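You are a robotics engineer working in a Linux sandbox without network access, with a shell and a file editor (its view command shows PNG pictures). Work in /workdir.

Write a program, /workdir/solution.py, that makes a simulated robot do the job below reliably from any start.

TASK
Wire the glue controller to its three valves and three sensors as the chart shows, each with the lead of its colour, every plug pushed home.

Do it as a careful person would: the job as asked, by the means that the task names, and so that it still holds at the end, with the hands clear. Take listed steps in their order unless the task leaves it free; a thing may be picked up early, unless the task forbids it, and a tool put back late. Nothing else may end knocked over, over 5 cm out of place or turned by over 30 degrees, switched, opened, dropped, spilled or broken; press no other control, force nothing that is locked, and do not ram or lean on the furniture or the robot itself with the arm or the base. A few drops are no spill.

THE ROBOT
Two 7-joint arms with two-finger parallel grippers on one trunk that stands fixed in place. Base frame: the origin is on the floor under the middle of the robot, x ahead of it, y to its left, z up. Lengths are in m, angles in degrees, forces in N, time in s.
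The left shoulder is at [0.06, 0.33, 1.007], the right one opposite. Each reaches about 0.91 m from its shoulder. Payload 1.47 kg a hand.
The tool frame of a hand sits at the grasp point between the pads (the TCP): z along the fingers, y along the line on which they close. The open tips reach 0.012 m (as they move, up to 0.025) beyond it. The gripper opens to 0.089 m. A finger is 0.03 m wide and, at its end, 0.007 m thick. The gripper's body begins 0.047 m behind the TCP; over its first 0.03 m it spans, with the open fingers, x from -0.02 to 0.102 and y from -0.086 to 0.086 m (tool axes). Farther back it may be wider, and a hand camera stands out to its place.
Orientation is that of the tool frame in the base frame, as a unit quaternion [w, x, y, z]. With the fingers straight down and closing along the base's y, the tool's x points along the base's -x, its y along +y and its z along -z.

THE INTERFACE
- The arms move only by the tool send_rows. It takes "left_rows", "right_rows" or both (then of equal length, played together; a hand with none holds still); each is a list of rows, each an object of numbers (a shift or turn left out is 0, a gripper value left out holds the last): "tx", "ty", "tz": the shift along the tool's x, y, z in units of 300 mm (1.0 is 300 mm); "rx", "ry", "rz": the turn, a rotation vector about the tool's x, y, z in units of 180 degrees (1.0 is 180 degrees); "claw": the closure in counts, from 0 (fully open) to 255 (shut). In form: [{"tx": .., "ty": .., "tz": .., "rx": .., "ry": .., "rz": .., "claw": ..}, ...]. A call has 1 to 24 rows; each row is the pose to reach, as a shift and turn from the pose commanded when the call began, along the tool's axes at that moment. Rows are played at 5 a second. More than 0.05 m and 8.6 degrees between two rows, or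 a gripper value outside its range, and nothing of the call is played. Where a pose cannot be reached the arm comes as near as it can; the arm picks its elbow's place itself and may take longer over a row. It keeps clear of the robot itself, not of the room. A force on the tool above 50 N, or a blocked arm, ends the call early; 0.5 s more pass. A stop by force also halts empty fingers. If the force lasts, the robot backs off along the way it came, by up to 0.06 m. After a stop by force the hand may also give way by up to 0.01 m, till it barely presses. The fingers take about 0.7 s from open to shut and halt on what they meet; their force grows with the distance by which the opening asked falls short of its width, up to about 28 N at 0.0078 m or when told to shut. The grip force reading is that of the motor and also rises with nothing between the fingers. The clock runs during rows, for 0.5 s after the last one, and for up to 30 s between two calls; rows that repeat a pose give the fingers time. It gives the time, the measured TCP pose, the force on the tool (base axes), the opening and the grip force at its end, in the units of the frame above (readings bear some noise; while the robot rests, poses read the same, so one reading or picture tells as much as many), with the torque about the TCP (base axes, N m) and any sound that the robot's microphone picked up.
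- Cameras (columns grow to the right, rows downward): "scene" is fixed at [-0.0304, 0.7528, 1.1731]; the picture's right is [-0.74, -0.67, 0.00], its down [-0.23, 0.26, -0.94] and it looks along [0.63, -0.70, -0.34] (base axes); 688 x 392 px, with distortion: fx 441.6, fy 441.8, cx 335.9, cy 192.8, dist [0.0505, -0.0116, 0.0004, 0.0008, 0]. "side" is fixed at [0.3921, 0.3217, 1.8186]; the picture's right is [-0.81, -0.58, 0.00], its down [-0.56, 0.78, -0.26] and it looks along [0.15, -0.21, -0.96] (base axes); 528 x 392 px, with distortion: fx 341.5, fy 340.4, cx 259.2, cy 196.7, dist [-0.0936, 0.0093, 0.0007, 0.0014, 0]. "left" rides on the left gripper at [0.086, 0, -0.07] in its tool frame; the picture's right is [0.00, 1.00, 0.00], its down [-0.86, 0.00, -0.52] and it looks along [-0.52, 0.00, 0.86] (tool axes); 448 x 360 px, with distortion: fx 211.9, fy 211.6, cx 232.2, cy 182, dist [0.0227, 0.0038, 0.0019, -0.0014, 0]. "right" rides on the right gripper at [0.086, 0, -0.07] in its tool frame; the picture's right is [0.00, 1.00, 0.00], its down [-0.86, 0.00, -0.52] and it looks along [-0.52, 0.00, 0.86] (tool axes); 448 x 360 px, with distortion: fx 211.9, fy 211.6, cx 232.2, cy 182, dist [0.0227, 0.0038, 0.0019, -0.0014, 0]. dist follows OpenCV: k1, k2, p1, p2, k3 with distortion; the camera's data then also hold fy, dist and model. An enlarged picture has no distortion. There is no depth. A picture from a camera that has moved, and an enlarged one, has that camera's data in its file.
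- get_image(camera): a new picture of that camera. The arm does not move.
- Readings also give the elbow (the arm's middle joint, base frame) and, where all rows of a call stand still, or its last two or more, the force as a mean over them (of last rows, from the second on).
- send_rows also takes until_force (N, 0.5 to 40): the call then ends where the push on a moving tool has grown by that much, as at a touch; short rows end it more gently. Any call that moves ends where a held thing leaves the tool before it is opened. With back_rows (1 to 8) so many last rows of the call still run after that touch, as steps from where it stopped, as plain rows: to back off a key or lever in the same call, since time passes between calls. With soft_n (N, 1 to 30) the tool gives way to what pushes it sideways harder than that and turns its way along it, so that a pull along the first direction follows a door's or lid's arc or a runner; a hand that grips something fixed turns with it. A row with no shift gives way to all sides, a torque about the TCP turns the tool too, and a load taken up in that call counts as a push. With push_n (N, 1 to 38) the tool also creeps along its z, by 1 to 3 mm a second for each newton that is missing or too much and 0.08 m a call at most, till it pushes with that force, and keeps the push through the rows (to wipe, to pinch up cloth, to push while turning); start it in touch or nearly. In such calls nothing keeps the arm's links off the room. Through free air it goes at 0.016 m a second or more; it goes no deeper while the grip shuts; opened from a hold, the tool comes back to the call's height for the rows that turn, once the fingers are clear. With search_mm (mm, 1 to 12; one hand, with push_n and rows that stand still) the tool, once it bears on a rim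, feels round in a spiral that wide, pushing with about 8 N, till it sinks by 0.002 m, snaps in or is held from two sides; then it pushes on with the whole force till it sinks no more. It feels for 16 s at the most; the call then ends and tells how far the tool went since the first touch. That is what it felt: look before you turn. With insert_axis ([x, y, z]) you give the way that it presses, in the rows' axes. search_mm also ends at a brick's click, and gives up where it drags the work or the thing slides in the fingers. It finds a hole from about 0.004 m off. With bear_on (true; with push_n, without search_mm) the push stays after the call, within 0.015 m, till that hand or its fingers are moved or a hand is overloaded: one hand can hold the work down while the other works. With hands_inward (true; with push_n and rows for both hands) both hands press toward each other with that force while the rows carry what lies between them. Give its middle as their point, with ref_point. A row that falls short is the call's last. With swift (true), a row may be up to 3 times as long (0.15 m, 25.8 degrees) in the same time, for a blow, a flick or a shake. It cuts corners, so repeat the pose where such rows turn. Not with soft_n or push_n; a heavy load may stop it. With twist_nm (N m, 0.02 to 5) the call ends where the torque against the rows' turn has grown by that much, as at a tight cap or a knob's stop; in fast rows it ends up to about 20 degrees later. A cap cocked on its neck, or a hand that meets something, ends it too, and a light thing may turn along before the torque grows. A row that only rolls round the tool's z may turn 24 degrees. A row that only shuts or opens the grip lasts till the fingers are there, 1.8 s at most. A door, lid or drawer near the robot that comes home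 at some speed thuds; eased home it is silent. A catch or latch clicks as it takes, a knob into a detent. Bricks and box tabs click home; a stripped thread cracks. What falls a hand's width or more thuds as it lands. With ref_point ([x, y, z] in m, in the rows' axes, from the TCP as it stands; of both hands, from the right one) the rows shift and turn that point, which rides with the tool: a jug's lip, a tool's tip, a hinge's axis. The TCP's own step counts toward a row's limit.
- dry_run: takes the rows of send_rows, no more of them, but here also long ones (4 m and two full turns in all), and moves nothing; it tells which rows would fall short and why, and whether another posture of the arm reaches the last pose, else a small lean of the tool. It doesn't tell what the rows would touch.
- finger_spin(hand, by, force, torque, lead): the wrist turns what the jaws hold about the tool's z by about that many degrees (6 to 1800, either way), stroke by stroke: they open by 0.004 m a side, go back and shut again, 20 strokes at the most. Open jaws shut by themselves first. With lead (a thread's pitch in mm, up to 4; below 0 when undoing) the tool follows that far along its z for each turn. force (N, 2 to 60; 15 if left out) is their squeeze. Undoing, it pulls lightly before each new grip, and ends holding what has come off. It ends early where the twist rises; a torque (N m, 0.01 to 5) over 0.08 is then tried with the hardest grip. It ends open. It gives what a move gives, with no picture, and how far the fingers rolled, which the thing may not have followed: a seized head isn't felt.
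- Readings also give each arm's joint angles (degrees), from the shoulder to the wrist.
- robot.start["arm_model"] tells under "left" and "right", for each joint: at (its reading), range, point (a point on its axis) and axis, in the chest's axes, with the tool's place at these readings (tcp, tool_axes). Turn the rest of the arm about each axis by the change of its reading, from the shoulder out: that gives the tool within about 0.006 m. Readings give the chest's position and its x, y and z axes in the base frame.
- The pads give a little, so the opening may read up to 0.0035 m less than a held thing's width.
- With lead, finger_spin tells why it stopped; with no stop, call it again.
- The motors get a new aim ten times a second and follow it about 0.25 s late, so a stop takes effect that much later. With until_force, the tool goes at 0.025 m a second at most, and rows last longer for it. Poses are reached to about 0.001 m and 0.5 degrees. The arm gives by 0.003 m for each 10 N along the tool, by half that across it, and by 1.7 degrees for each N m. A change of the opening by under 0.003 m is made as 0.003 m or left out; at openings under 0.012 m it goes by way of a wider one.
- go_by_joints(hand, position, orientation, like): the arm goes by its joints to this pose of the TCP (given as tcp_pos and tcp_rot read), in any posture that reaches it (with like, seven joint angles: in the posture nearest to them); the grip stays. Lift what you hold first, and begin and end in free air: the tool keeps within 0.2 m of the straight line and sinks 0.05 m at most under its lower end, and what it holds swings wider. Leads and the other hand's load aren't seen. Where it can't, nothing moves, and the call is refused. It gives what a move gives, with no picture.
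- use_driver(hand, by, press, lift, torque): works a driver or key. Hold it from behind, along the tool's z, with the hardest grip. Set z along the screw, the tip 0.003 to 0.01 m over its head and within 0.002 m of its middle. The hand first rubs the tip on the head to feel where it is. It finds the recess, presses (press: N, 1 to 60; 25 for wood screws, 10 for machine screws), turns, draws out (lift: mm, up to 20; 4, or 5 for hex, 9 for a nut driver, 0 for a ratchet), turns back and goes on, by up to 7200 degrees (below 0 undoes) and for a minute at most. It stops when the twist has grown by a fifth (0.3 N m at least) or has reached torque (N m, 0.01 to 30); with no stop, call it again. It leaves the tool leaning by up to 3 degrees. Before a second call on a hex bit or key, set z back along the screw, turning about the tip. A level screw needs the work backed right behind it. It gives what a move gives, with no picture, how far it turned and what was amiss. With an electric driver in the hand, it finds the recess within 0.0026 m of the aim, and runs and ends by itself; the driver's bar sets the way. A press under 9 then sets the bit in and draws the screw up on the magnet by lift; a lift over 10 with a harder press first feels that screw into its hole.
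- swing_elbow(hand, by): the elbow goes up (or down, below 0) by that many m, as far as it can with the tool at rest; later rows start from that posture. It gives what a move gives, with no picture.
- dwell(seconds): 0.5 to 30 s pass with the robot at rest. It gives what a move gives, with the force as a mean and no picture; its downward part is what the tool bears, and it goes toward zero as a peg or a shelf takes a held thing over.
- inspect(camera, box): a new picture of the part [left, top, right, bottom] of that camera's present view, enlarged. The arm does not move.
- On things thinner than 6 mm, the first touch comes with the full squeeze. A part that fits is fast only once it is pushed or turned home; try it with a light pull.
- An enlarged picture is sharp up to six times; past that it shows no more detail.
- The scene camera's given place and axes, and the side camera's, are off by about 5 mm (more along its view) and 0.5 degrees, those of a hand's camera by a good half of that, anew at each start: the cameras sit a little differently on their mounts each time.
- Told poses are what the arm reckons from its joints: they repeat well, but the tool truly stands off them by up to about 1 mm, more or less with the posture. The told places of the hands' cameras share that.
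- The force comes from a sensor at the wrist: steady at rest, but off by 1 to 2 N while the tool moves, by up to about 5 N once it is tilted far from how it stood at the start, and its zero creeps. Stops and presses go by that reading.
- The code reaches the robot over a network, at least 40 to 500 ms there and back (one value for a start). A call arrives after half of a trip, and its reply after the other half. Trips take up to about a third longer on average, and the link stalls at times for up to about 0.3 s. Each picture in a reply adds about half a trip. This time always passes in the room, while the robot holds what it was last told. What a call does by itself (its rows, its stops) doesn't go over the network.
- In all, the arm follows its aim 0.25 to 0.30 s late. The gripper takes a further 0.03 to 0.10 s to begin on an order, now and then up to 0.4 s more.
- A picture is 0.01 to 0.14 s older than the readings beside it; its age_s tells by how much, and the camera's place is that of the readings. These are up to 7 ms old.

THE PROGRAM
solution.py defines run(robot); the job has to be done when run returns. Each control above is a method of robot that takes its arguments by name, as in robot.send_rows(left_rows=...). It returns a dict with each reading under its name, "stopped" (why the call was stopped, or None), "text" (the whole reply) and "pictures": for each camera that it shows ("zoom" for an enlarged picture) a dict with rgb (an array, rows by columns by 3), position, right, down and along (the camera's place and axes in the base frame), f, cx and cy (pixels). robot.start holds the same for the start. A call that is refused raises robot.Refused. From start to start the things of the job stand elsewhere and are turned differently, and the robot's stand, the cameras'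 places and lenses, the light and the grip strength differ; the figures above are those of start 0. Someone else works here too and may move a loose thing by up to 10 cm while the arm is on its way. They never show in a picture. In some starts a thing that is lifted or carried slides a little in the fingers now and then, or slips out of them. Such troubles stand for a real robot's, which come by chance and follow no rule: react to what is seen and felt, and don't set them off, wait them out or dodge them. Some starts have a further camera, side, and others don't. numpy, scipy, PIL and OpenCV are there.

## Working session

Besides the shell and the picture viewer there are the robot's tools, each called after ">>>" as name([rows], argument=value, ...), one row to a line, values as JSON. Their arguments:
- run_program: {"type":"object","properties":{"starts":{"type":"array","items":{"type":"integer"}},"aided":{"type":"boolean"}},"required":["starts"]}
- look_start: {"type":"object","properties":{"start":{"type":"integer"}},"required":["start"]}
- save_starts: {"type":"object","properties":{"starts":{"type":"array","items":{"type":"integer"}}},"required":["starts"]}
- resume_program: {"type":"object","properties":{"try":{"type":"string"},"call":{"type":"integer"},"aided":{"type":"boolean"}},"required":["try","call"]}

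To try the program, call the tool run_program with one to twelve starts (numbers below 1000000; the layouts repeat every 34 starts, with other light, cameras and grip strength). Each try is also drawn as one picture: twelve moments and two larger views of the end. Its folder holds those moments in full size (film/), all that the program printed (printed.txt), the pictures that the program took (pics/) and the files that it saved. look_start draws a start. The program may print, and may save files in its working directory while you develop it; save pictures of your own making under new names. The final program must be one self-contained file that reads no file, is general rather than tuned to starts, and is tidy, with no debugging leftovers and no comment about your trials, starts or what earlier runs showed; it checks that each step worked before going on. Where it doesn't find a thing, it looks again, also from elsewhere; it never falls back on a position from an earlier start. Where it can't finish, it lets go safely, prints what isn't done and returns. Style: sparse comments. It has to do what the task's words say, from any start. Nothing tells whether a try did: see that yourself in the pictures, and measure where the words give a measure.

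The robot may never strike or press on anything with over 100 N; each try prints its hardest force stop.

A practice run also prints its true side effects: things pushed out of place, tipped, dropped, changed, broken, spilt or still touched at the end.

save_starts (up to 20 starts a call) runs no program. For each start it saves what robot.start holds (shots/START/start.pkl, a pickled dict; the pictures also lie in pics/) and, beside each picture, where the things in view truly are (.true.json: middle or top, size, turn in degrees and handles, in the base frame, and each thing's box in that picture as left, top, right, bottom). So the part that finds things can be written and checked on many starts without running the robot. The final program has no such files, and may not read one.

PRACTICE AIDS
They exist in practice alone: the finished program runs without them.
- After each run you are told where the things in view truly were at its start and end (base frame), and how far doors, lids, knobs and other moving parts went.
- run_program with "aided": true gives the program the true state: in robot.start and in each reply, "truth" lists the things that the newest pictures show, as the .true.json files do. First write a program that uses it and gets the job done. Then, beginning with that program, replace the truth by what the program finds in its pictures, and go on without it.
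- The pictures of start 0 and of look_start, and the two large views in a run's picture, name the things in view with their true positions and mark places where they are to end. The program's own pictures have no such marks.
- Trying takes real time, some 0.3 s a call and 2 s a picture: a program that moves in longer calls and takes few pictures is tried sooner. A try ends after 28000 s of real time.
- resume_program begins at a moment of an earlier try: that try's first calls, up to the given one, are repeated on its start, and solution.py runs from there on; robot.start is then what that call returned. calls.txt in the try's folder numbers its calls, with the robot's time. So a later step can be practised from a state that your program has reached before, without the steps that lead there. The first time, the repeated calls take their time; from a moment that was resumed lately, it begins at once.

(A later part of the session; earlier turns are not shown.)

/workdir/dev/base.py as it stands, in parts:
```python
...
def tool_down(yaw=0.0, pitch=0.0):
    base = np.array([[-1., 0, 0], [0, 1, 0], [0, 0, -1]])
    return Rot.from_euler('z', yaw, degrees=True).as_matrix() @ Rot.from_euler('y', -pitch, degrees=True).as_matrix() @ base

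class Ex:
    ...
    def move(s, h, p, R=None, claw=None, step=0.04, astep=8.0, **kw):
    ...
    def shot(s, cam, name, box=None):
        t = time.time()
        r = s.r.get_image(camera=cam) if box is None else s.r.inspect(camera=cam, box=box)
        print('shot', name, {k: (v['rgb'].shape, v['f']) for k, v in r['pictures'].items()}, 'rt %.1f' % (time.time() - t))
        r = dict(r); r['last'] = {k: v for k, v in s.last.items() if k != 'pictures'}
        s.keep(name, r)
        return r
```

```bash
cd /workdir; ls -R runs/004_start0 | head -60; cat runs/004_start0/calls.txt; cat > dev/mont.py <<'E'
import sys, cv2, numpy as np
def mont(files, out, cols=3, scale=1.0):
    ims=[cv2.imread(f) if isinstance(f,str) else f for f in files]
    ims=[cv2.resize(i,None,fx=scale,fy=scale,interpolation=cv2.INTER_CUBIC if scale>1 else cv2.INTER_AREA) for i in ims]
    h=max(i.shape[0] for i in ims); w=max(i.shape[1] for i in ims)
    rows=(len(ims)+cols-1)//cols
    W=np.zeros((rows*h,cols*w,3),np.uint8)
    for k,i in enumerate(ims): W[(k//cols)*h:(k//cols)*h+i.shape[0],(k%cols)*w:(k%cols)*w+i.shape[1]]=i
    cv2.imwrite(out,W)
if __name__=='__main__':
    mont(sys.argv[4:],sys.argv[1],int(sys.argv[2]),float(sys.argv[3]))
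E
python3 dev/mont.py pics/t.png 2 1.5 $(ls runs/004_start0/pics/*.png | grep -v 000_ | head -6); python3 dev/mont.py pics/t2.png 1 1.5 $(ls runs/004_start0/pics/*.png | tail -2)
```

```text
runs/004_start0:
a0.pkl
a1.pkl
a2.pkl
a3.pkl
a4.pkl
a5.pkl
a6.pkl
a7.pkl
calls.txt
film
film.png
pics
printed.txt
solution.py

runs/004_start0/film:
00_0s.png
01_0s.png
02_0s.png
03_6s.png
04_6s.png
05_6s.png
06_6s.png
07_6s.png
08_6s.png
09_7s.png
10_7s.png
11_7s.png

runs/004_start0/pics:
000_left.json
000_left.png
000_right.json
000_right.png
000_scene.json
000_scene.png
000_side.json
000_side.png
002_left.json
002_left.png
003_zoom.json
003_zoom.png
005_left.json
005_left.png
006_zoom.json
006_zoom.png
009_left.json
009_left.png
010_zoom.json
010_zoom.png
011_zoom.json
011_zoom.png
012_zoom.json
012_zoom.png
1 2.0 s send_rows
2 2.1 s get_image
3 2.1 s inspect
4 3.4 s send_rows
5 3.4 s get_image
6 3.5 s inspect
7 6.5 s send_rows
8 6.6 s get_image
9 6.6 s inspect
10 6.7 s inspect
11 6.8 s inspect
```

View /workdir/pics/t.png

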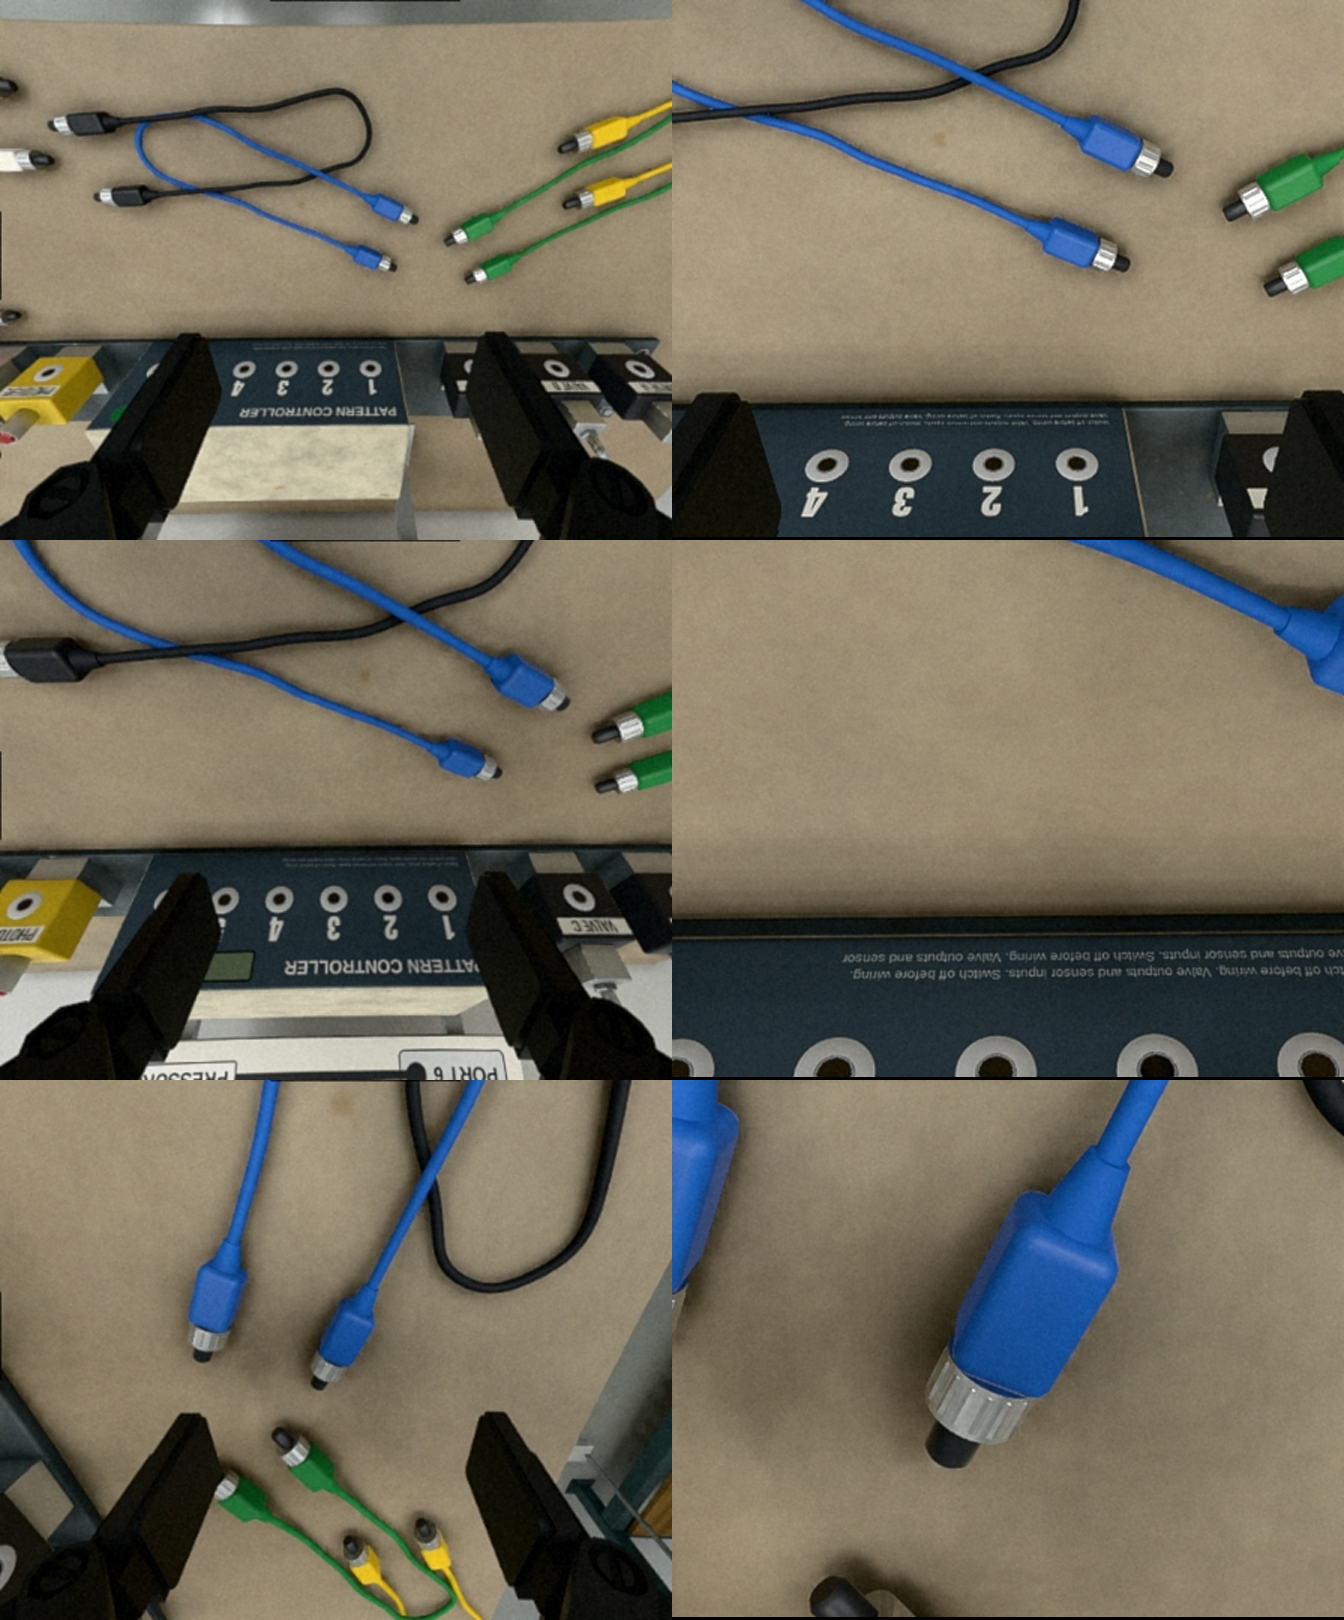

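View /workdir/pics/t2.png

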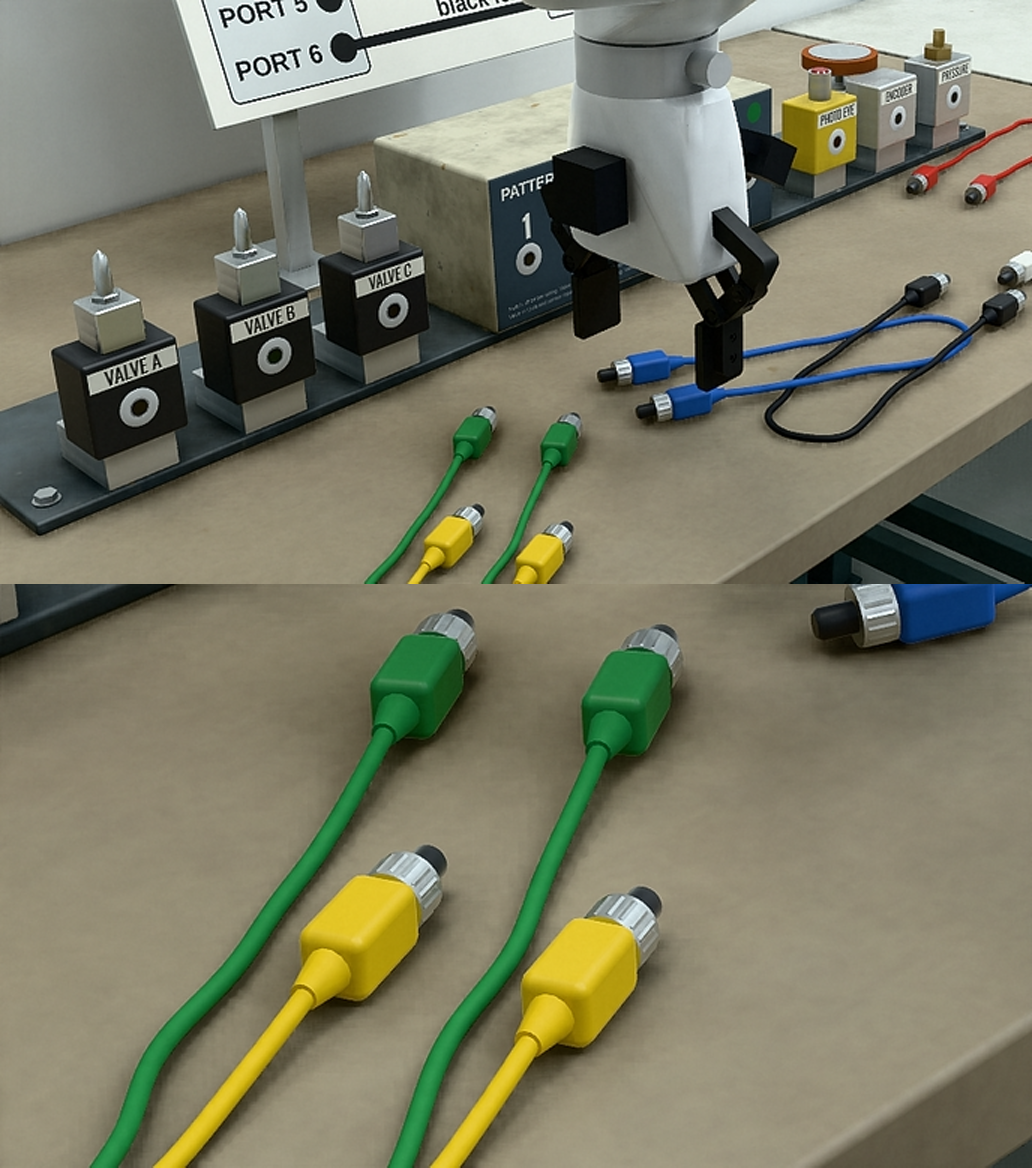

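```bash
cd /workdir; cat dev/base.py > solution.py; cat >> solution.py <<'E'

def run(robot):
    e = Ex(robot)
    k = 0
    for h, y in (('left', 0.33), ('left', 0.2), ('left', 0.07), ('right', 0.0), ('right', -0.13), ('right', -0.25)):
        for x, z, pitch in ((0.58, 0.93, 0), (0.60, 0.83, 10)):
            e.move(h, [x, y, z], tool_down(0, pitch))
            e.shot(h, 'b%02d' % k, [112, 170, 336, 350]); k += 1
        if y == 0.07:
            e.move(h, [0.45, 0.3, 1.05], tool_down(0, 0))
E
```

```text
(no output)
```

>>> run_program(starts=[0], aided=true)

```text
start 0: the program ran to its end; ended at 23 s after 25 calls; force stops 0; side effects: none; picture: runs/005_start0/film.png
truly, at the start (base frame, m): red lead middle [0.649, -0.342, 0.743]; red plug middle [0.602, -0.226, 0.748], turned -74.0 degrees; red plug middle [0.651, -0.214, 0.748], turned -70.0 degrees; yellow lead middle [0.448, 0.471, 0.743]; yellow plug middle [0.473, 0.347, 0.748], turned -73.0 degrees; yellow plug middle [0.519, 0.367, 0.748], turned -70.0 degrees; blue lead middle [0.506, 0.07, 0.744]; blue plug middle [0.531, 0.191, 0.748], turned -85.0 degrees; blue plug middle [0.581, 0.175, 0.748], turned -114.0 degrees; white lead middle [0.467, -0.234, 0.743]; white plug middle [0.441, -0.11, 0.748], turned -84.0 degrees; white plug middle [0.491, -0.11, 0.748], turned -89.0 degrees; green lead middle [0.506, 0.385, 0.744]; green plug middle [0.551, 0.266, 0.748], turned -109.0 degrees; green plug middle [0.593, 0.293, 0.748], turned -138.0 degrees; black lead middle [0.479, 0.084, 0.744]
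truly, at the end (base frame, m): red lead middle [0.649, -0.342, 0.743]; red plug middle [0.602, -0.226, 0.748], turned -74.0 degrees; red plug middle [0.651, -0.214, 0.748], turned -70.0 degrees; yellow lead middle [0.448, 0.471, 0.743]; yellow plug middle [0.473, 0.347, 0.748], turned -73.0 degrees; yellow plug middle [0.519, 0.367, 0.748], turned -70.0 degrees; blue lead middle [0.506, 0.07, 0.744]; blue plug middle [0.531, 0.191, 0.748], turned -85.0 degrees; blue plug middle [0.581, 0.175, 0.748], turned -114.0 degrees; white lead middle [0.467, -0.234, 0.743]; white plug middle [0.441, -0.11, 0.748], turned -84.0 degrees; white plug middle [0.491, -0.11, 0.748], turned -89.0 degrees; green lead middle [0.506, 0.385, 0.744]; green plug middle [0.551, 0.266, 0.748], turned -109.0 degrees; green plug middle [0.593, 0.293, 0.748], turned -138.0 degrees; black lead middle [0.479, 0.084, 0.744]
move left [0.58 0.33 0.93] -> [0.5797, 0.3298, 0.93] [-0.002, 0.001, 1.0, -0.001] F [0.1, 0.0, -0.2] w 0.0888 None pics [] clk 2.1 rt 1.6
shot b00 {'zoom': ((358, 448, 3), 426.7)} rt 0.7
move left [0.6  0.33 0.83] -> [0.6008, 0.3305, 0.8301] [0.091, 0.0, 0.996, 0.002] F [-0.1, -0.2, -0.4] w 0.0888 None pics [] clk 3.7 rt 1.1
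shot b01 {'zoom': ((358, 448, 3), 426.7)} rt 0.5
move left [0.58 0.2  0.93] -> [0.5802, 0.2009, 0.9298] [-0.003, -0.003, 1.0, 0.001] F [0.4, 0.5, 0.0] w 0.0888 None pics [] clk 5.3 rt 1.2
shot b02 {'zoom': ((358, 448, 3), 426.7)} rt 0.8
move left [0.6  0.2  0.83] -> [0.6004, 0.198, 0.831] [0.087, 0.004, 0.996, -0.002] F [0.2, -0.4, -0.2] w 0.0888 None pics [] clk 6.6 rt 0.9
shot b03 {'zoom': ((358, 448, 3), 426.7)} rt 0.5
move left [0.58 0.07 0.93] -> [0.5806, 0.0716, 0.9285] [0.003, -0.004, 1.0, 0.001] F [0.7, 0.4, -0.3] w 0.0888 None pics [] clk 8.2 rt 1.1
shot b04 {'zoom': ((358, 448, 3), 426.7)} rt 0.5
move left [0.6  0.07 0.83] -> [0.5993, 0.0681, 0.8309] [0.082, 0.002, 0.997, 0.0] F [-0.6, 0.0, -0.6] w 0.0888 None pics [] clk 9.5 rt 0.8
shot b05 {'zoom': ((358, 448, 3), 426.7)} rt 0.4
move left [0.45 0.3  1.05] -> [0.4484, 0.3012, 1.0484] [0.008, 0.002, 1.0, -0.003] F [-0.7, -0.3, 0.0] w 0.0888 None pics [] clk 12.0 rt 1.7
move right [0.58 0.   0.93] -> [0.5795, 0.0004, 0.9307] [0.0, 0.001, 1.0, 0.001] F [0.0, 0.1, -0.1] w 0.0888 None pics [] clk 14.9 rt 2.3
shot b06 {'zoom': ((358, 448, 3), 426.7)} rt 0.5
move right [0.6  0.   0.83] -> [0.6001, -0.0002, 0.8301] [0.085, -0.003, 0.996, 0.0] F [0.7, 0.0, -0.3] w 0.0888 None pics [] clk 17.0 rt 1.8
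shot b07 {'zoom': ((358, 448, 3), 426.7)} rt 0.8
move right [ 0.58 -0.13  0.93] -> [0.5789, -0.1301, 0.93] [0.003, 0.002, 1.0, 0.0] F [0.1, 0.1, -0.1] w 0.0888 None pics [] clk 18.8 rt 1.5
shot b08 {'zoom': ((358, 448, 3), 426.7)} rt 0.5
move right [ 0.6  -0.13  0.83] -> [0.6003, -0.1301, 0.8293] [0.086, 0.0, 0.996, -0.001] F [0.5, -0.1, -0.2] w 0.0888 None pics [] clk 20.2 rt 1.2
shot b09 {'zoom': ((358, 448, 3), 426.7)} rt 0.5
move right [ 0.58 -0.25  0.93] -> [0.5797, -0.2503, 0.931] [0.0, -0.002, 1.0, 0.0] F [0.0, -0.2, -0.1] w 0.0888 None pics [] clk 21.8 rt 1.1
shot b10 {'zoom': ((358, 448, 3), 426.7)} rt 0.5
move right [ 0.6  -0.25  0.83] -> [0.5998, -0.2497, 0.8293] [0.088, 0.002, 0.996, -0.001] F [0.4, 0.0, -0.2] w 0.0888 None pics [] clk 23.3 rt 1.0
shot b11 {'zoom': ((358, 448, 3), 426.7)} rt 0.7
```

```bash
cd /workdir; python3 dev/mont.py pics/t.png 4 1 $(ls runs/005_start0/pics/*zoom.png)
```

```text
(no output)
```

View /workdir/pics/t.png

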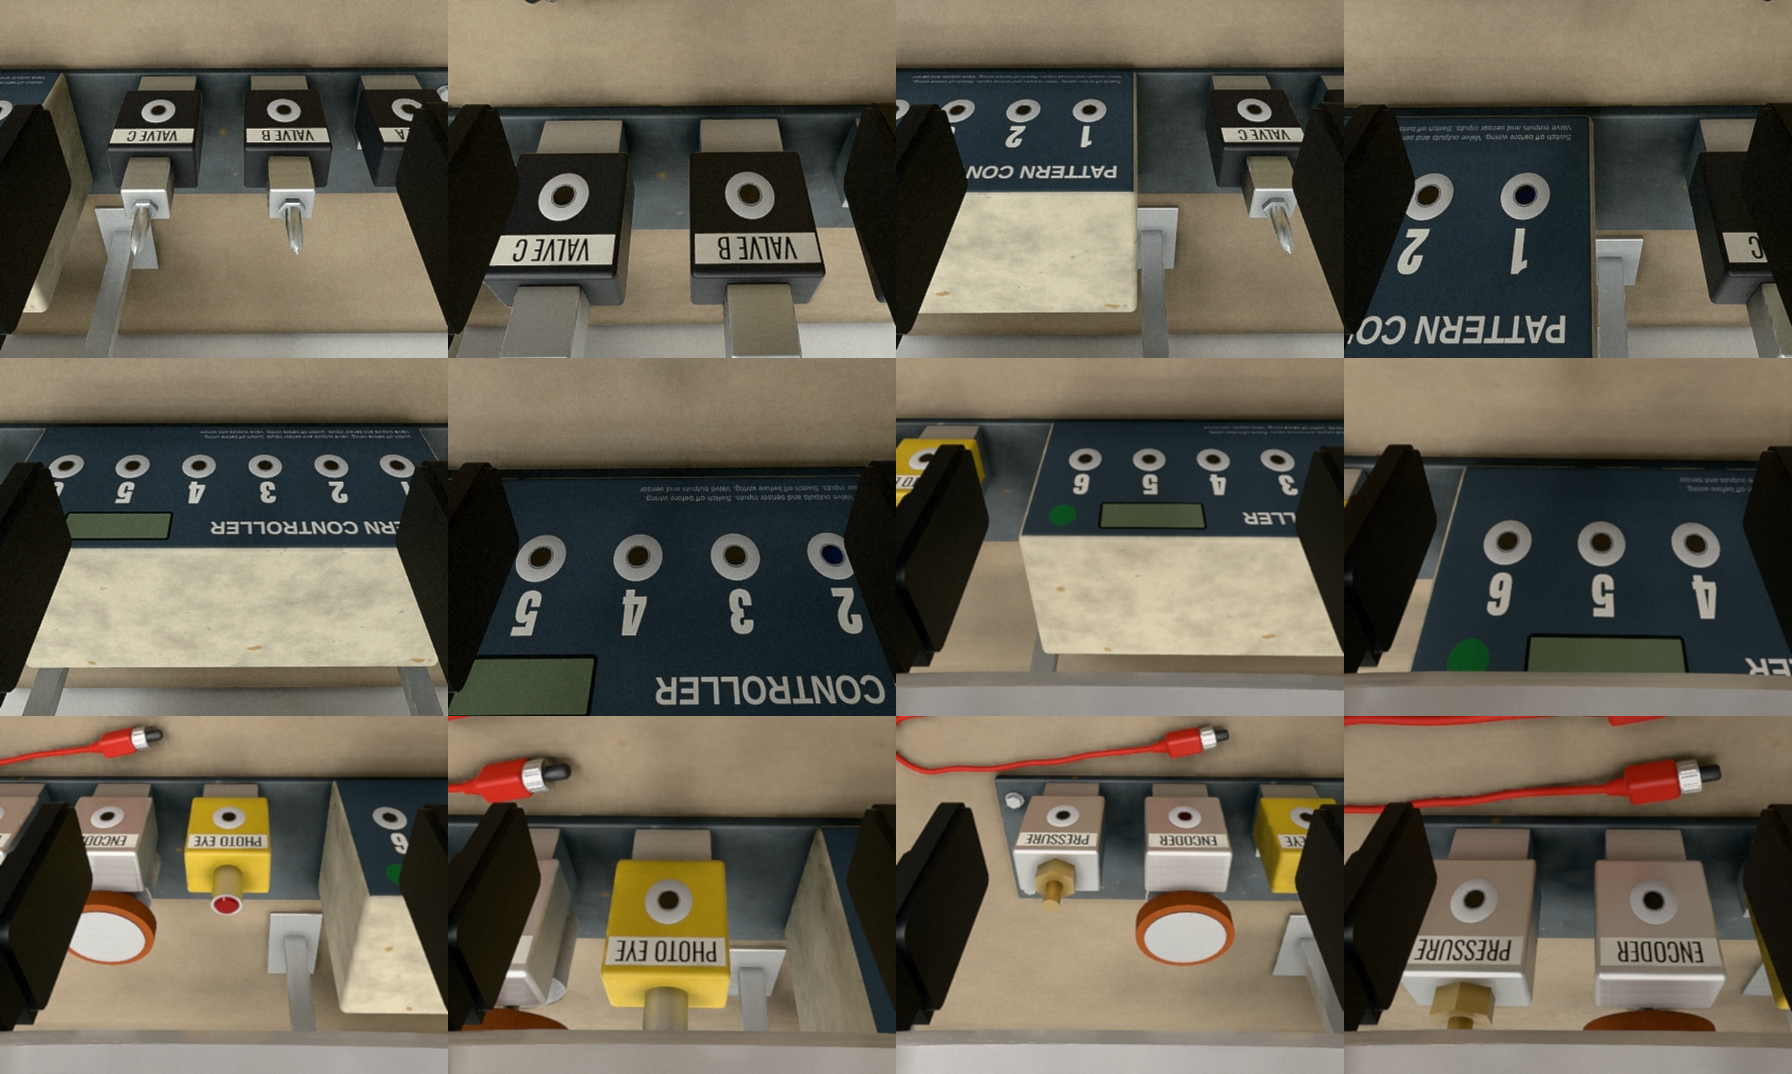

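```bash
cd /workdir; cat > dev/cam.py <<'E'
import numpy as np, cv2, pickle, json
class View:
    def __init__(s, pic):
        s.rgb = np.asarray(pic['rgb']); s.h, s.w = s.rgb.shape[:2]
        s.c = np.array(pic['position'], float)
        M = np.array([pic['right'], pic['down'], pic['along']], float)
        u, _, vt = np.linalg.svd(M); s.R = u @ vt
        s.f = pic['f']; s.fy = pic.get('fy', s.f); s.cx, s.cy = pic['cx'], pic['cy']
        s.dist = np.array(pic.get('dist', np.zeros(5)), float)
    def project(s, P):
        q = (np.asarray(P) - s.c) @ s.R.T
        z = np.maximum(q[..., 2], 1e-4); x, y = q[..., 0] / z, q[..., 1] / z
        k1, k2, p1, p2, k3 = s.dist; r2 = np.minimum(x * x + y * y, 4)
        g = 1 + r2 * (k1 + r2 * (k2 + r2 * k3))
        return np.stack([s.cx + s.f * (x * g + 2 * p1 * x * y + p2 * (r2 + 2 * x * x)), s.cy + s.fy * (y * g + p1 * (r2 + 2 * y * y) + 2 * p2 * x * y)], -1)
    def ray(s, uv):
        K = np.array([[s.f, 0, s.cx], [0, s.fy, s.cy], [0, 0, 1.]])
        n = cv2.undistortPoints(np.asarray(uv, float).reshape(-1, 1, 2), K, s.dist).reshape(-1, 2)
        d = np.c_[n, np.ones(len(n))] @ s.R
        d /= np.linalg.norm(d, axis=1, keepdims=True)
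        return d.reshape(np.shape(uv)[:-1] + (3,))
def load(f):
    r = pickle.load(open(f, 'rb')); return View(list(r['pictures'].values())[0]), r
def loadpng(f):
    p = json.load(open(f[:-4] + '.json')); p['rgb'] = cv2.imread(f)[..., ::-1].copy(); return View(p)
E
cat > dev/t1.py <<'E'
from cam import *
import glob
obs=[]
for f in sorted(glob.glob('../runs/005_start0/b*.pkl')):
    v,r=load(f)
    g=cv2.GaussianBlur(v.rgb.mean(2).astype(np.float32),(0,0),0.7)
    m=(g<85).astype(np.uint8)
    n,lab,st,ce=cv2.connectedComponentsWithStats(m)
    h='left' if f<'../runs/005_start0/b06' else 'right'
    for i in range(1,n):
        x,y,w,hh,a=st[i]
        if a<50 or a>600 or a<0.68*w*hh or w<hh*0.9 or w>2*hh: continue
        d=v.ray(ce[i]); t=(0.785-v.c[2])/d[2]
        obs.append((h,f[-7:-4],v,ce[i],d,v.c+t*d,w))
obs.sort(key=lambda o:-o[5][1])
grp=[]
for o in obs:
    if grp and abs(grp[-1][-1][5][1]-o[5][1])<0.01: grp[-1].append(o)
    else: grp.append([o])
for G in grp:
  for h in('left','right'):
    g=[o for o in G if o[0]==h]
    if len(g)<2:
        if g: print(h,'single',g[0][5].round(4))
        continue
    A=sum(np.eye(3)-np.outer(o[4],o[4]) for o in g); b=sum((np.eye(3)-np.outer(o[4],o[4]))@o[2].c for o in g)
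    p=np.linalg.solve(A,b)
    print(h,p.round(4),[(o[1],(o[2].project(p)-o[3]).round(1).tolist(),round(o[6]*((p-o[2].c)@o[2].R[2])/o[2].f*1000,1)) for o in g])
E
cd dev; python3 t1.py
```

```text
left [0.6793 0.358  0.7913] [('b01', [0.3, -0.0], np.float64(10.0)), ('b00', [-0.2, 0.0], np.float64(9.0))]
left [0.6786 0.2778 0.792 ] [('b02', [0.2, 0.8], np.float64(9.6)), ('b00', [-0.3, -0.8], np.float64(9.6)), ('b01', [0.3, -0.2], np.float64(9.0))]
left [0.6514 0.176  0.8243] [('b04', [35.7, 4.7], np.float64(8.1)), ('b03', [-38.9, -85.0], np.float64(2.7)), ('b02', [-1.5, 2.7], np.float64(8.1)), ('b03', [-9.2, 53.8], np.float64(7.7))]
left [0.6661 0.1244 0.8112] [('b05', [55.4, -104.8], np.float64(3.8)), ('b05', [2.9, 35.1], np.float64(9.5)), ('b04', [-1.5, 7.6], np.float64(8.7)), ('b02', [-20.7, 5.9], np.float64(8.7)), ('b03', [-38.9, 32.9], np.float64(8.4))]
left [0.6665 0.1062 0.8162] [('b05', [54.4, 48.3], np.float64(8.5)), ('b04', [34.1, 13.9], np.float64(8.6)), ('b03', [-114.4, -92.4], np.float64(3.7)), ('b02', [11.4, 12.1], np.float64(8.6))]
right single [0.6823 0.0927 0.785 ]
left [0.6191 0.0575 0.8441] [('b05', [-23.3, -55.6], np.float64(2.5)), ('b04', [9.4, -19.5], np.float64(6.4)), ('b05', [5.0, 83.6], np.float64(6.0))]
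right [0.6791 0.0486 0.7885] [('b06', [-1.0, 0.2], np.float64(9.8)), ('b07', [1.5, -0.2], np.float64(9.3))]
left [0.6801 0.0039 0.7906] [('b04', [0.4, 0.1], np.float64(9.6)), ('b05', [-0.5, -0.1], np.float64(10.1))]
right [0.6785 0.007  0.7885] [('b06', [-0.7, 0.0], np.float64(9.1)), ('b07', [1.1, -0.0], np.float64(10.1))]
left single [ 0.6853 -0.0417  0.785 ]
right [ 0.6789 -0.0346  0.788 ] [('b08', [-0.0, -0.6], np.float64(9.8)), ('b06', [-0.5, 0.5], np.float64(9.1)), ('b07', [0.8, 0.1], np.float64(9.7))]
right [ 0.6819 -0.1394  0.8086] [('b08', [-1.1, 26.7], np.float64(8.6)), ('b09', [-0.1, 51.4], np.float64(8.6)), ('b08', [1.1, -61.5], np.float64(14.1))]
right [ 0.6795 -0.2195  0.7871] [('b10', [-0.1, 0.3], np.float64(9.2)), ('b08', [-1.4, 1.3], np.float64(8.5)), ('b11', [1.9, -2.4], np.float64(9.3))]
right [ 0.677  -0.2988  0.7889] [('b10', [-0.2, -0.1], np.float64(9.1)), ('b11', [0.3, 0.1], np.float64(9.2))]
right single [ 0.8608 -0.3412  0.785 ]
```

```bash
cd /workdir/dev; cat > t2.py <<'E'
from cam import *
from mont import mont
ims=[]
for f,c,yaw in (('a5',(0.531,0.191),66),('a4',(0.531,0.191),66),('a4',(0.581,0.175),66),('a1',(0.531,0.191),66),('a7',(0.473,0.347),-73),('a6',(0.581,0.175),66),('a6',(0.531,0.191),66)):
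    v,r=load(f'../runs/004_start0/{f}.pkl')
    a=np.radians(yaw); u=np.array([np.cos(a),np.sin(a),0]); w=np.array([-u[1],u[0],0])
    s,t=np.meshgrid(np.arange(-40,40,0.1)/1e3,np.arange(20,-20,-0.1)/1e3)
    P=np.array([*c,0.7475])+s[...,None]*u+t[...,None]*w
    uv=v.project(P).astype(np.float32)
    im=cv2.remap(v.rgb[...,::-1],uv[...,0],uv[...,1],cv2.INTER_CUBIC)
    for x in range(0,800,50): cv2.line(im,(x,0),(x,400 if x==400 else 30),(0,0,255),1)
    cv2.line(im,(0,200),(800,200),(0,0,255),1)
    ims.append(im)
mont(ims,'../pics/t.png',2,1)
print(r['truth'][:8] if isinstance(r['truth'],list) else r['truth'])
E
python3 t2.py
```

```text
[{'name': 'red lead', 'centre': [0.649, -0.342, 0.743], 'corners': [[0.677, -0.424, 0.742], [0.657, -0.239, 0.748], [0.608, -0.25, 0.748], [0.645, -0.429, 0.742]], 'top_z': 0.748}, {'name': 'red plug', 'centre': [0.602, -0.226, 0.748], 'size': [0.015, 0.015, 0.054], 'yaw': -74.0, 'tilt': 90, 'foot_top_z': [0.74, 0.755]}, {'name': 'red plug', 'centre': [0.651, -0.214, 0.748], 'size': [0.015, 0.015, 0.054], 'yaw': -70.0, 'tilt': 90, 'foot_top_z': [0.74, 0.755]}, {'name': 'yellow lead', 'centre': [0.448, 0.471, 0.743], 'corners': [[0.509, 0.39, 0.748], [0.436, 0.549, 0.742], [0.402, 0.54, 0.742], [0.464, 0.37, 0.748]], 'top_z': 0.748}, {'name': 'yellow plug', 'centre': [0.473, 0.347, 0.748], 'size': [0.015, 0.015, 0.054], 'yaw': -73.0, 'tilt': 90, 'foot_top_z': [0.74, 0.755]}, {'name': 'yellow plug', 'centre': [0.519, 0.367, 0.748], 'size': [0.015, 0.015, 0.054], 'yaw': -70.0, 'tilt': 90, 'foot_top_z': [0.74, 0.755]}, {'name': 'blue lead', 'centre': [0.506, 0.07, 0.744], 'corners': [[0.571, 0.153, 0.748], [0.52, 0.169, 0.749], [0.461, 0.0, 0.742], [0.492, -0.013, 0.742]], 'top_z': 0.749}, {'name': 'blue plug', 'centre': [0.531, 0.191,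 0.748], 'size': [0.015, 0.015, 0.054], 'yaw': -85.0, 'tilt': 88, 'foot_top_z': [0.739, 0.757]}]
```

View /workdir/pics/t.png

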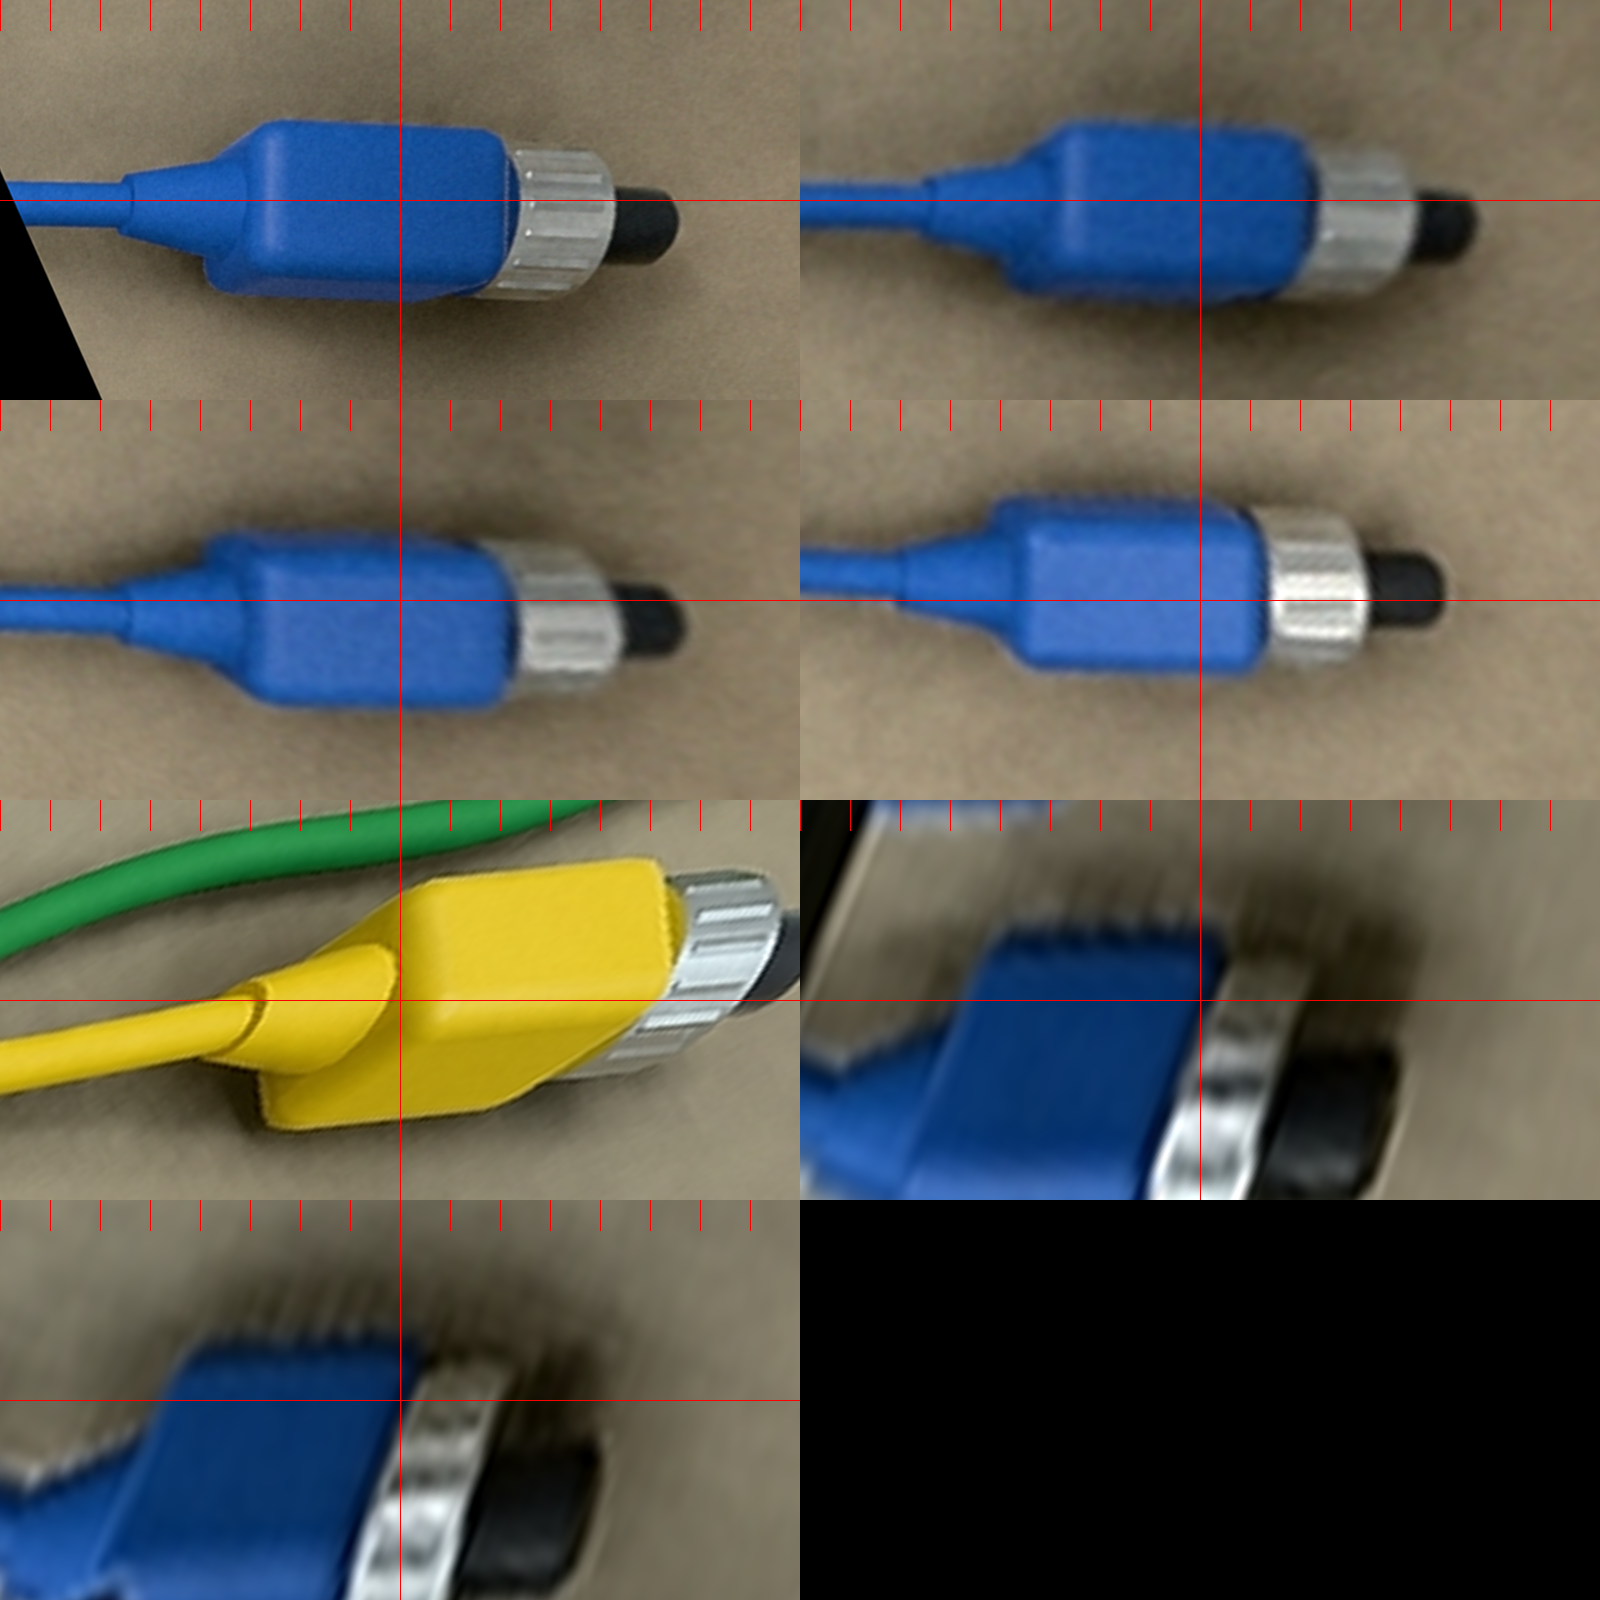

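```bash
cd /workdir; cat dev/base.py > solution.py; cat >> solution.py <<'E'

def run(robot):
    e = Ex(robot)
    h = 'left'
    e.move(h, [0.62, 0.05, 0.85], tool_down(0, 0))
    for claw in (0, 100, 150, 170, 190, 210, 230, 255):
        e.move(h, [0.62, 0.05, 0.775], tool_down(0, 0), claw=claw)
        e.move(h, [0.62, 0.05, 0.775], tool_down(0, 0), claw=claw)
        e.shot(h, 'c%03d' % claw)
        r = e.move(h, [0.62, 0.05, 0.745], tool_down(0, 0), step=0.002, until_force=3)
        print(r['text'].split('\n')[0], r['left_gripper_force'])
    print(r['text'])
    e.move(h, [0.62, 0.05, 0.82], tool_down(0, 0), claw=160)
    a = np.radians(66); u = np.array([np.cos(a), np.sin(a), 0])
    p = np.array([0.581, 0.175, 0.768]) - 0.007 * u
    e.move(h, p + [0, 0, 0.05], tool_down(66, 0))
    e.move(h, p + [0, 0, 0.05], tool_down(66, 0))
    e.shot(h, 'd0')
    e.move(h, p, tool_down(66, 0), step=0.01)
    e.shot(h, 'd1')
    r = e.move(h, p, tool_down(66, 0), claw=255)
    print(r['text'])
    e.shot(h, 'd2')
    r = e.move(h, p + [0, 0, 0.06], tool_down(66, 0), step=0.02)
    print(r['text'])
    e.shot(h, 'd3', [170, 190, 294, 290])
    e.shot('scene', 'd4', [120, 140, 460, 330])
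    e.move(h, [0.63, 0.0905, 0.8105], tool_down(0, 0), step=0.02)
    e.move(h, [0.63, 0.0905, 0.8105], tool_down(0, 0), step=0.02)
    e.shot(h, 'd5')
    e.shot(h, 'd6', [170, 190, 294, 290])
    e.shot('scene', 'd7', [120, 140, 460, 330])
    e.shot('scene', 'd8', [270, 180, 360, 240])
E
```

```text
(no output)
```

>>> run_program(starts=[0], aided=true)

```text
start 0: the program ran to its end; ended at 52 s after 50 calls; force stops 0; side effects: tw blue lead b is still touched; picture: runs/006_start0/film.png
truly, at the start (base frame, m): red lead middle [0.649, -0.342, 0.743]; red plug middle [0.602, -0.226, 0.748], turned -74.0 degrees; red plug middle [0.651, -0.214, 0.748], turned -70.0 degrees; yellow lead middle [0.448, 0.471, 0.743]; yellow plug middle [0.473, 0.347, 0.748], turned -73.0 degrees; yellow plug middle [0.519, 0.367, 0.748], turned -70.0 degrees; blue lead middle [0.506, 0.07, 0.744]; blue plug middle [0.531, 0.191, 0.748], turned -85.0 degrees; blue plug middle [0.581, 0.175, 0.748], turned -114.0 degrees; white lead middle [0.467, -0.234, 0.743]; white plug middle [0.441, -0.11, 0.748], turned -84.0 degrees; white plug middle [0.491, -0.11, 0.748], turned -89.0 degrees; green lead middle [0.506, 0.385, 0.744]; green plug middle [0.551, 0.266, 0.748], turned -109.0 degrees; green plug middle [0.593, 0.293, 0.748], turned -138.0 degrees; black lead middle [0.479, 0.084, 0.744]
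truly, at the end (base frame, m): red lead middle [0.649, -0.342, 0.743]; red plug middle [0.602, -0.226, 0.748], turned -74.0 degrees; red plug middle [0.651, -0.214, 0.748], turned -70.0 degrees; yellow lead middle [0.448, 0.471, 0.743]; yellow plug middle [0.473, 0.347, 0.748], turned -73.0 degrees; yellow plug middle [0.519, 0.367, 0.748], turned -70.0 degrees; blue lead middle [0.51, 0.064, 0.753]; blue plug middle [0.53, 0.192, 0.748], turned -143.0 degrees; blue plug middle [0.637, 0.092, 0.791], turned 54.0 degrees; white lead middle [0.467, -0.234, 0.743]; white plug middle [0.441, -0.11, 0.748], turned -84.0 degrees; white plug middle [0.491, -0.11, 0.748], turned -89.0 degrees; green lead middle [0.506, 0.385, 0.744]; green plug middle [0.551, 0.266, 0.748], turned -109.0 degrees; green plug middle [0.593, 0.293, 0.748], turned -138.0 degrees; black lead middle [0.477, 0.084, 0.744]
211.9)} rt 0.5
move left [0.5782 0.1686 0.768 ] -> [0.5781, 0.1684, 0.7675] [0.001, -0.546, 0.838, 0.003] F [-0.2, -0.1, 0.1] w 0.0151 None pics [] clk 47.1 rt 1.4
clock: 47.1
left_tcp_pos: [0.5781, 0.1684, 0.7675]
left_tcp_rot: [0.001, -0.546, 0.838, 0.003]
left_force: [-0.2, -0.1, 0.1]
left_torque: [-0.03, -0.01, 0.0]
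left_grip_width: 0.0151
left_gripper_force: 27.7
left_joint angles: [153.5, -43.5, -130.6, 108.4, -43.9, 49.4, -68.1]
left_elbow: [0.2802, 0.3949, 1.1959]
right_tcp_pos: [0.3759, -0.1108, 1.1154]
right_tcp_rot: [0.0, 0.001, 1.0, 0.001]
right_force: [0.1, -0.2, -0.2]
right_torque: [0.03, 0.02, 0.0]
right_grip_width: 0.0888
right_gripper_force: 0.0
right_joint angles: [52.7, -18.1, -14.5, 110.3, -4.4, 87.2, -140.9]
right_elbow: [0.044, -0.372, 1.301]
left joints allow a turn about the tool's z of: [120.0, -250.0]
chest position: [0.0, -0.0002, 1.0069]
chest axes: [[1.0, 0.0, 0.0], [0.0, 1.0, 0.0], [0.0, 0.0, 1.0]]
shot d2 {'left': ((360, 448, 3), 211.9)} rt 0.6
move left [0.5782 0.1686 0.828 ] -> [0.5782, 0.1693, 0.8282] [0.002, -0.545, 0.838, 0.001] F [-0.5, -0.1, -0.2] w 0.0151 None pics [] clk 48.6 rt 2.5
clock: 48.6
left_tcp_pos: [0.5782, 0.1693, 0.8282]
left_tcp_rot: [0.002, -0.545, 0.838, 0.001]
left_force: [-0.5, -0.1, -0.2]
left_torque: [-0.01, -0.06, 0.0]
left_grip_width: 0.0151
left_gripper_force: 27.7
left_joint angles: [149.3, -37.4, -124.7, 108.0, -37.9, 55.0, -71.6]
left_elbow: [0.2562, 0.3959, 1.222]
right_tcp_pos: [0.376, -0.1107, 1.1154]
right_tcp_rot: [0.0, 0.001, 1.0, 0.001]
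right_force: [0.2, -0.2, -0.1]
right_torque: [0.04, 0.03, 0.0]
right_grip_width: 0.0888
right_gripper_force: 0.1
right_joint angles: [52.7, -18.1, -14.5, 110.3, -4.4, 87.2, -140.9]
right_elbow: [0.044, -0.372, 1.301]
left joints allow a turn about the tool's z of: [120.0, -260.0]
chest position: [0.0, -0.0002, 1.0069]
chest axes: [[1.0, 0.0, 0.0], [0.0, 1.0, 0.0], [0.0, 0.0, 1.0]]
shot d3 {'zoom': ((358, 448, 3), 765.1)} rt 0.9
shot d4 {'zoom': ((389, 688, 3), 901.2)} rt 0.9
move left [0.63   0.0905 0.8105] -> [0.6298, 0.0896, 0.8105] [-0.002, 0.003, 1.0, -0.003] F [0.0, 0.1, -0.3] w 0.0151 None pics [] clk 51.1 rt 5.4
move left [0.63   0.0905 0.8105] -> [0.6298, 0.0905, 0.8113] [0.003, -0.003, 1.0, 0.001] F [-0.5, 0.1, -0.5] w 0.0151 None pics [] clk 51.9 rt 1.9
shot d5 {'left': ((360, 448, 3), 211.9)} rt 0.6
shot d6 {'zoom': ((358, 448, 3), 765.1)} rt 0.6
shot d7 {'zoom': ((389, 688, 3), 901.2)} rt 0.8
shot d8 {'zoom': ((389, 688, 3), 2866.0)} rt 0.8
```

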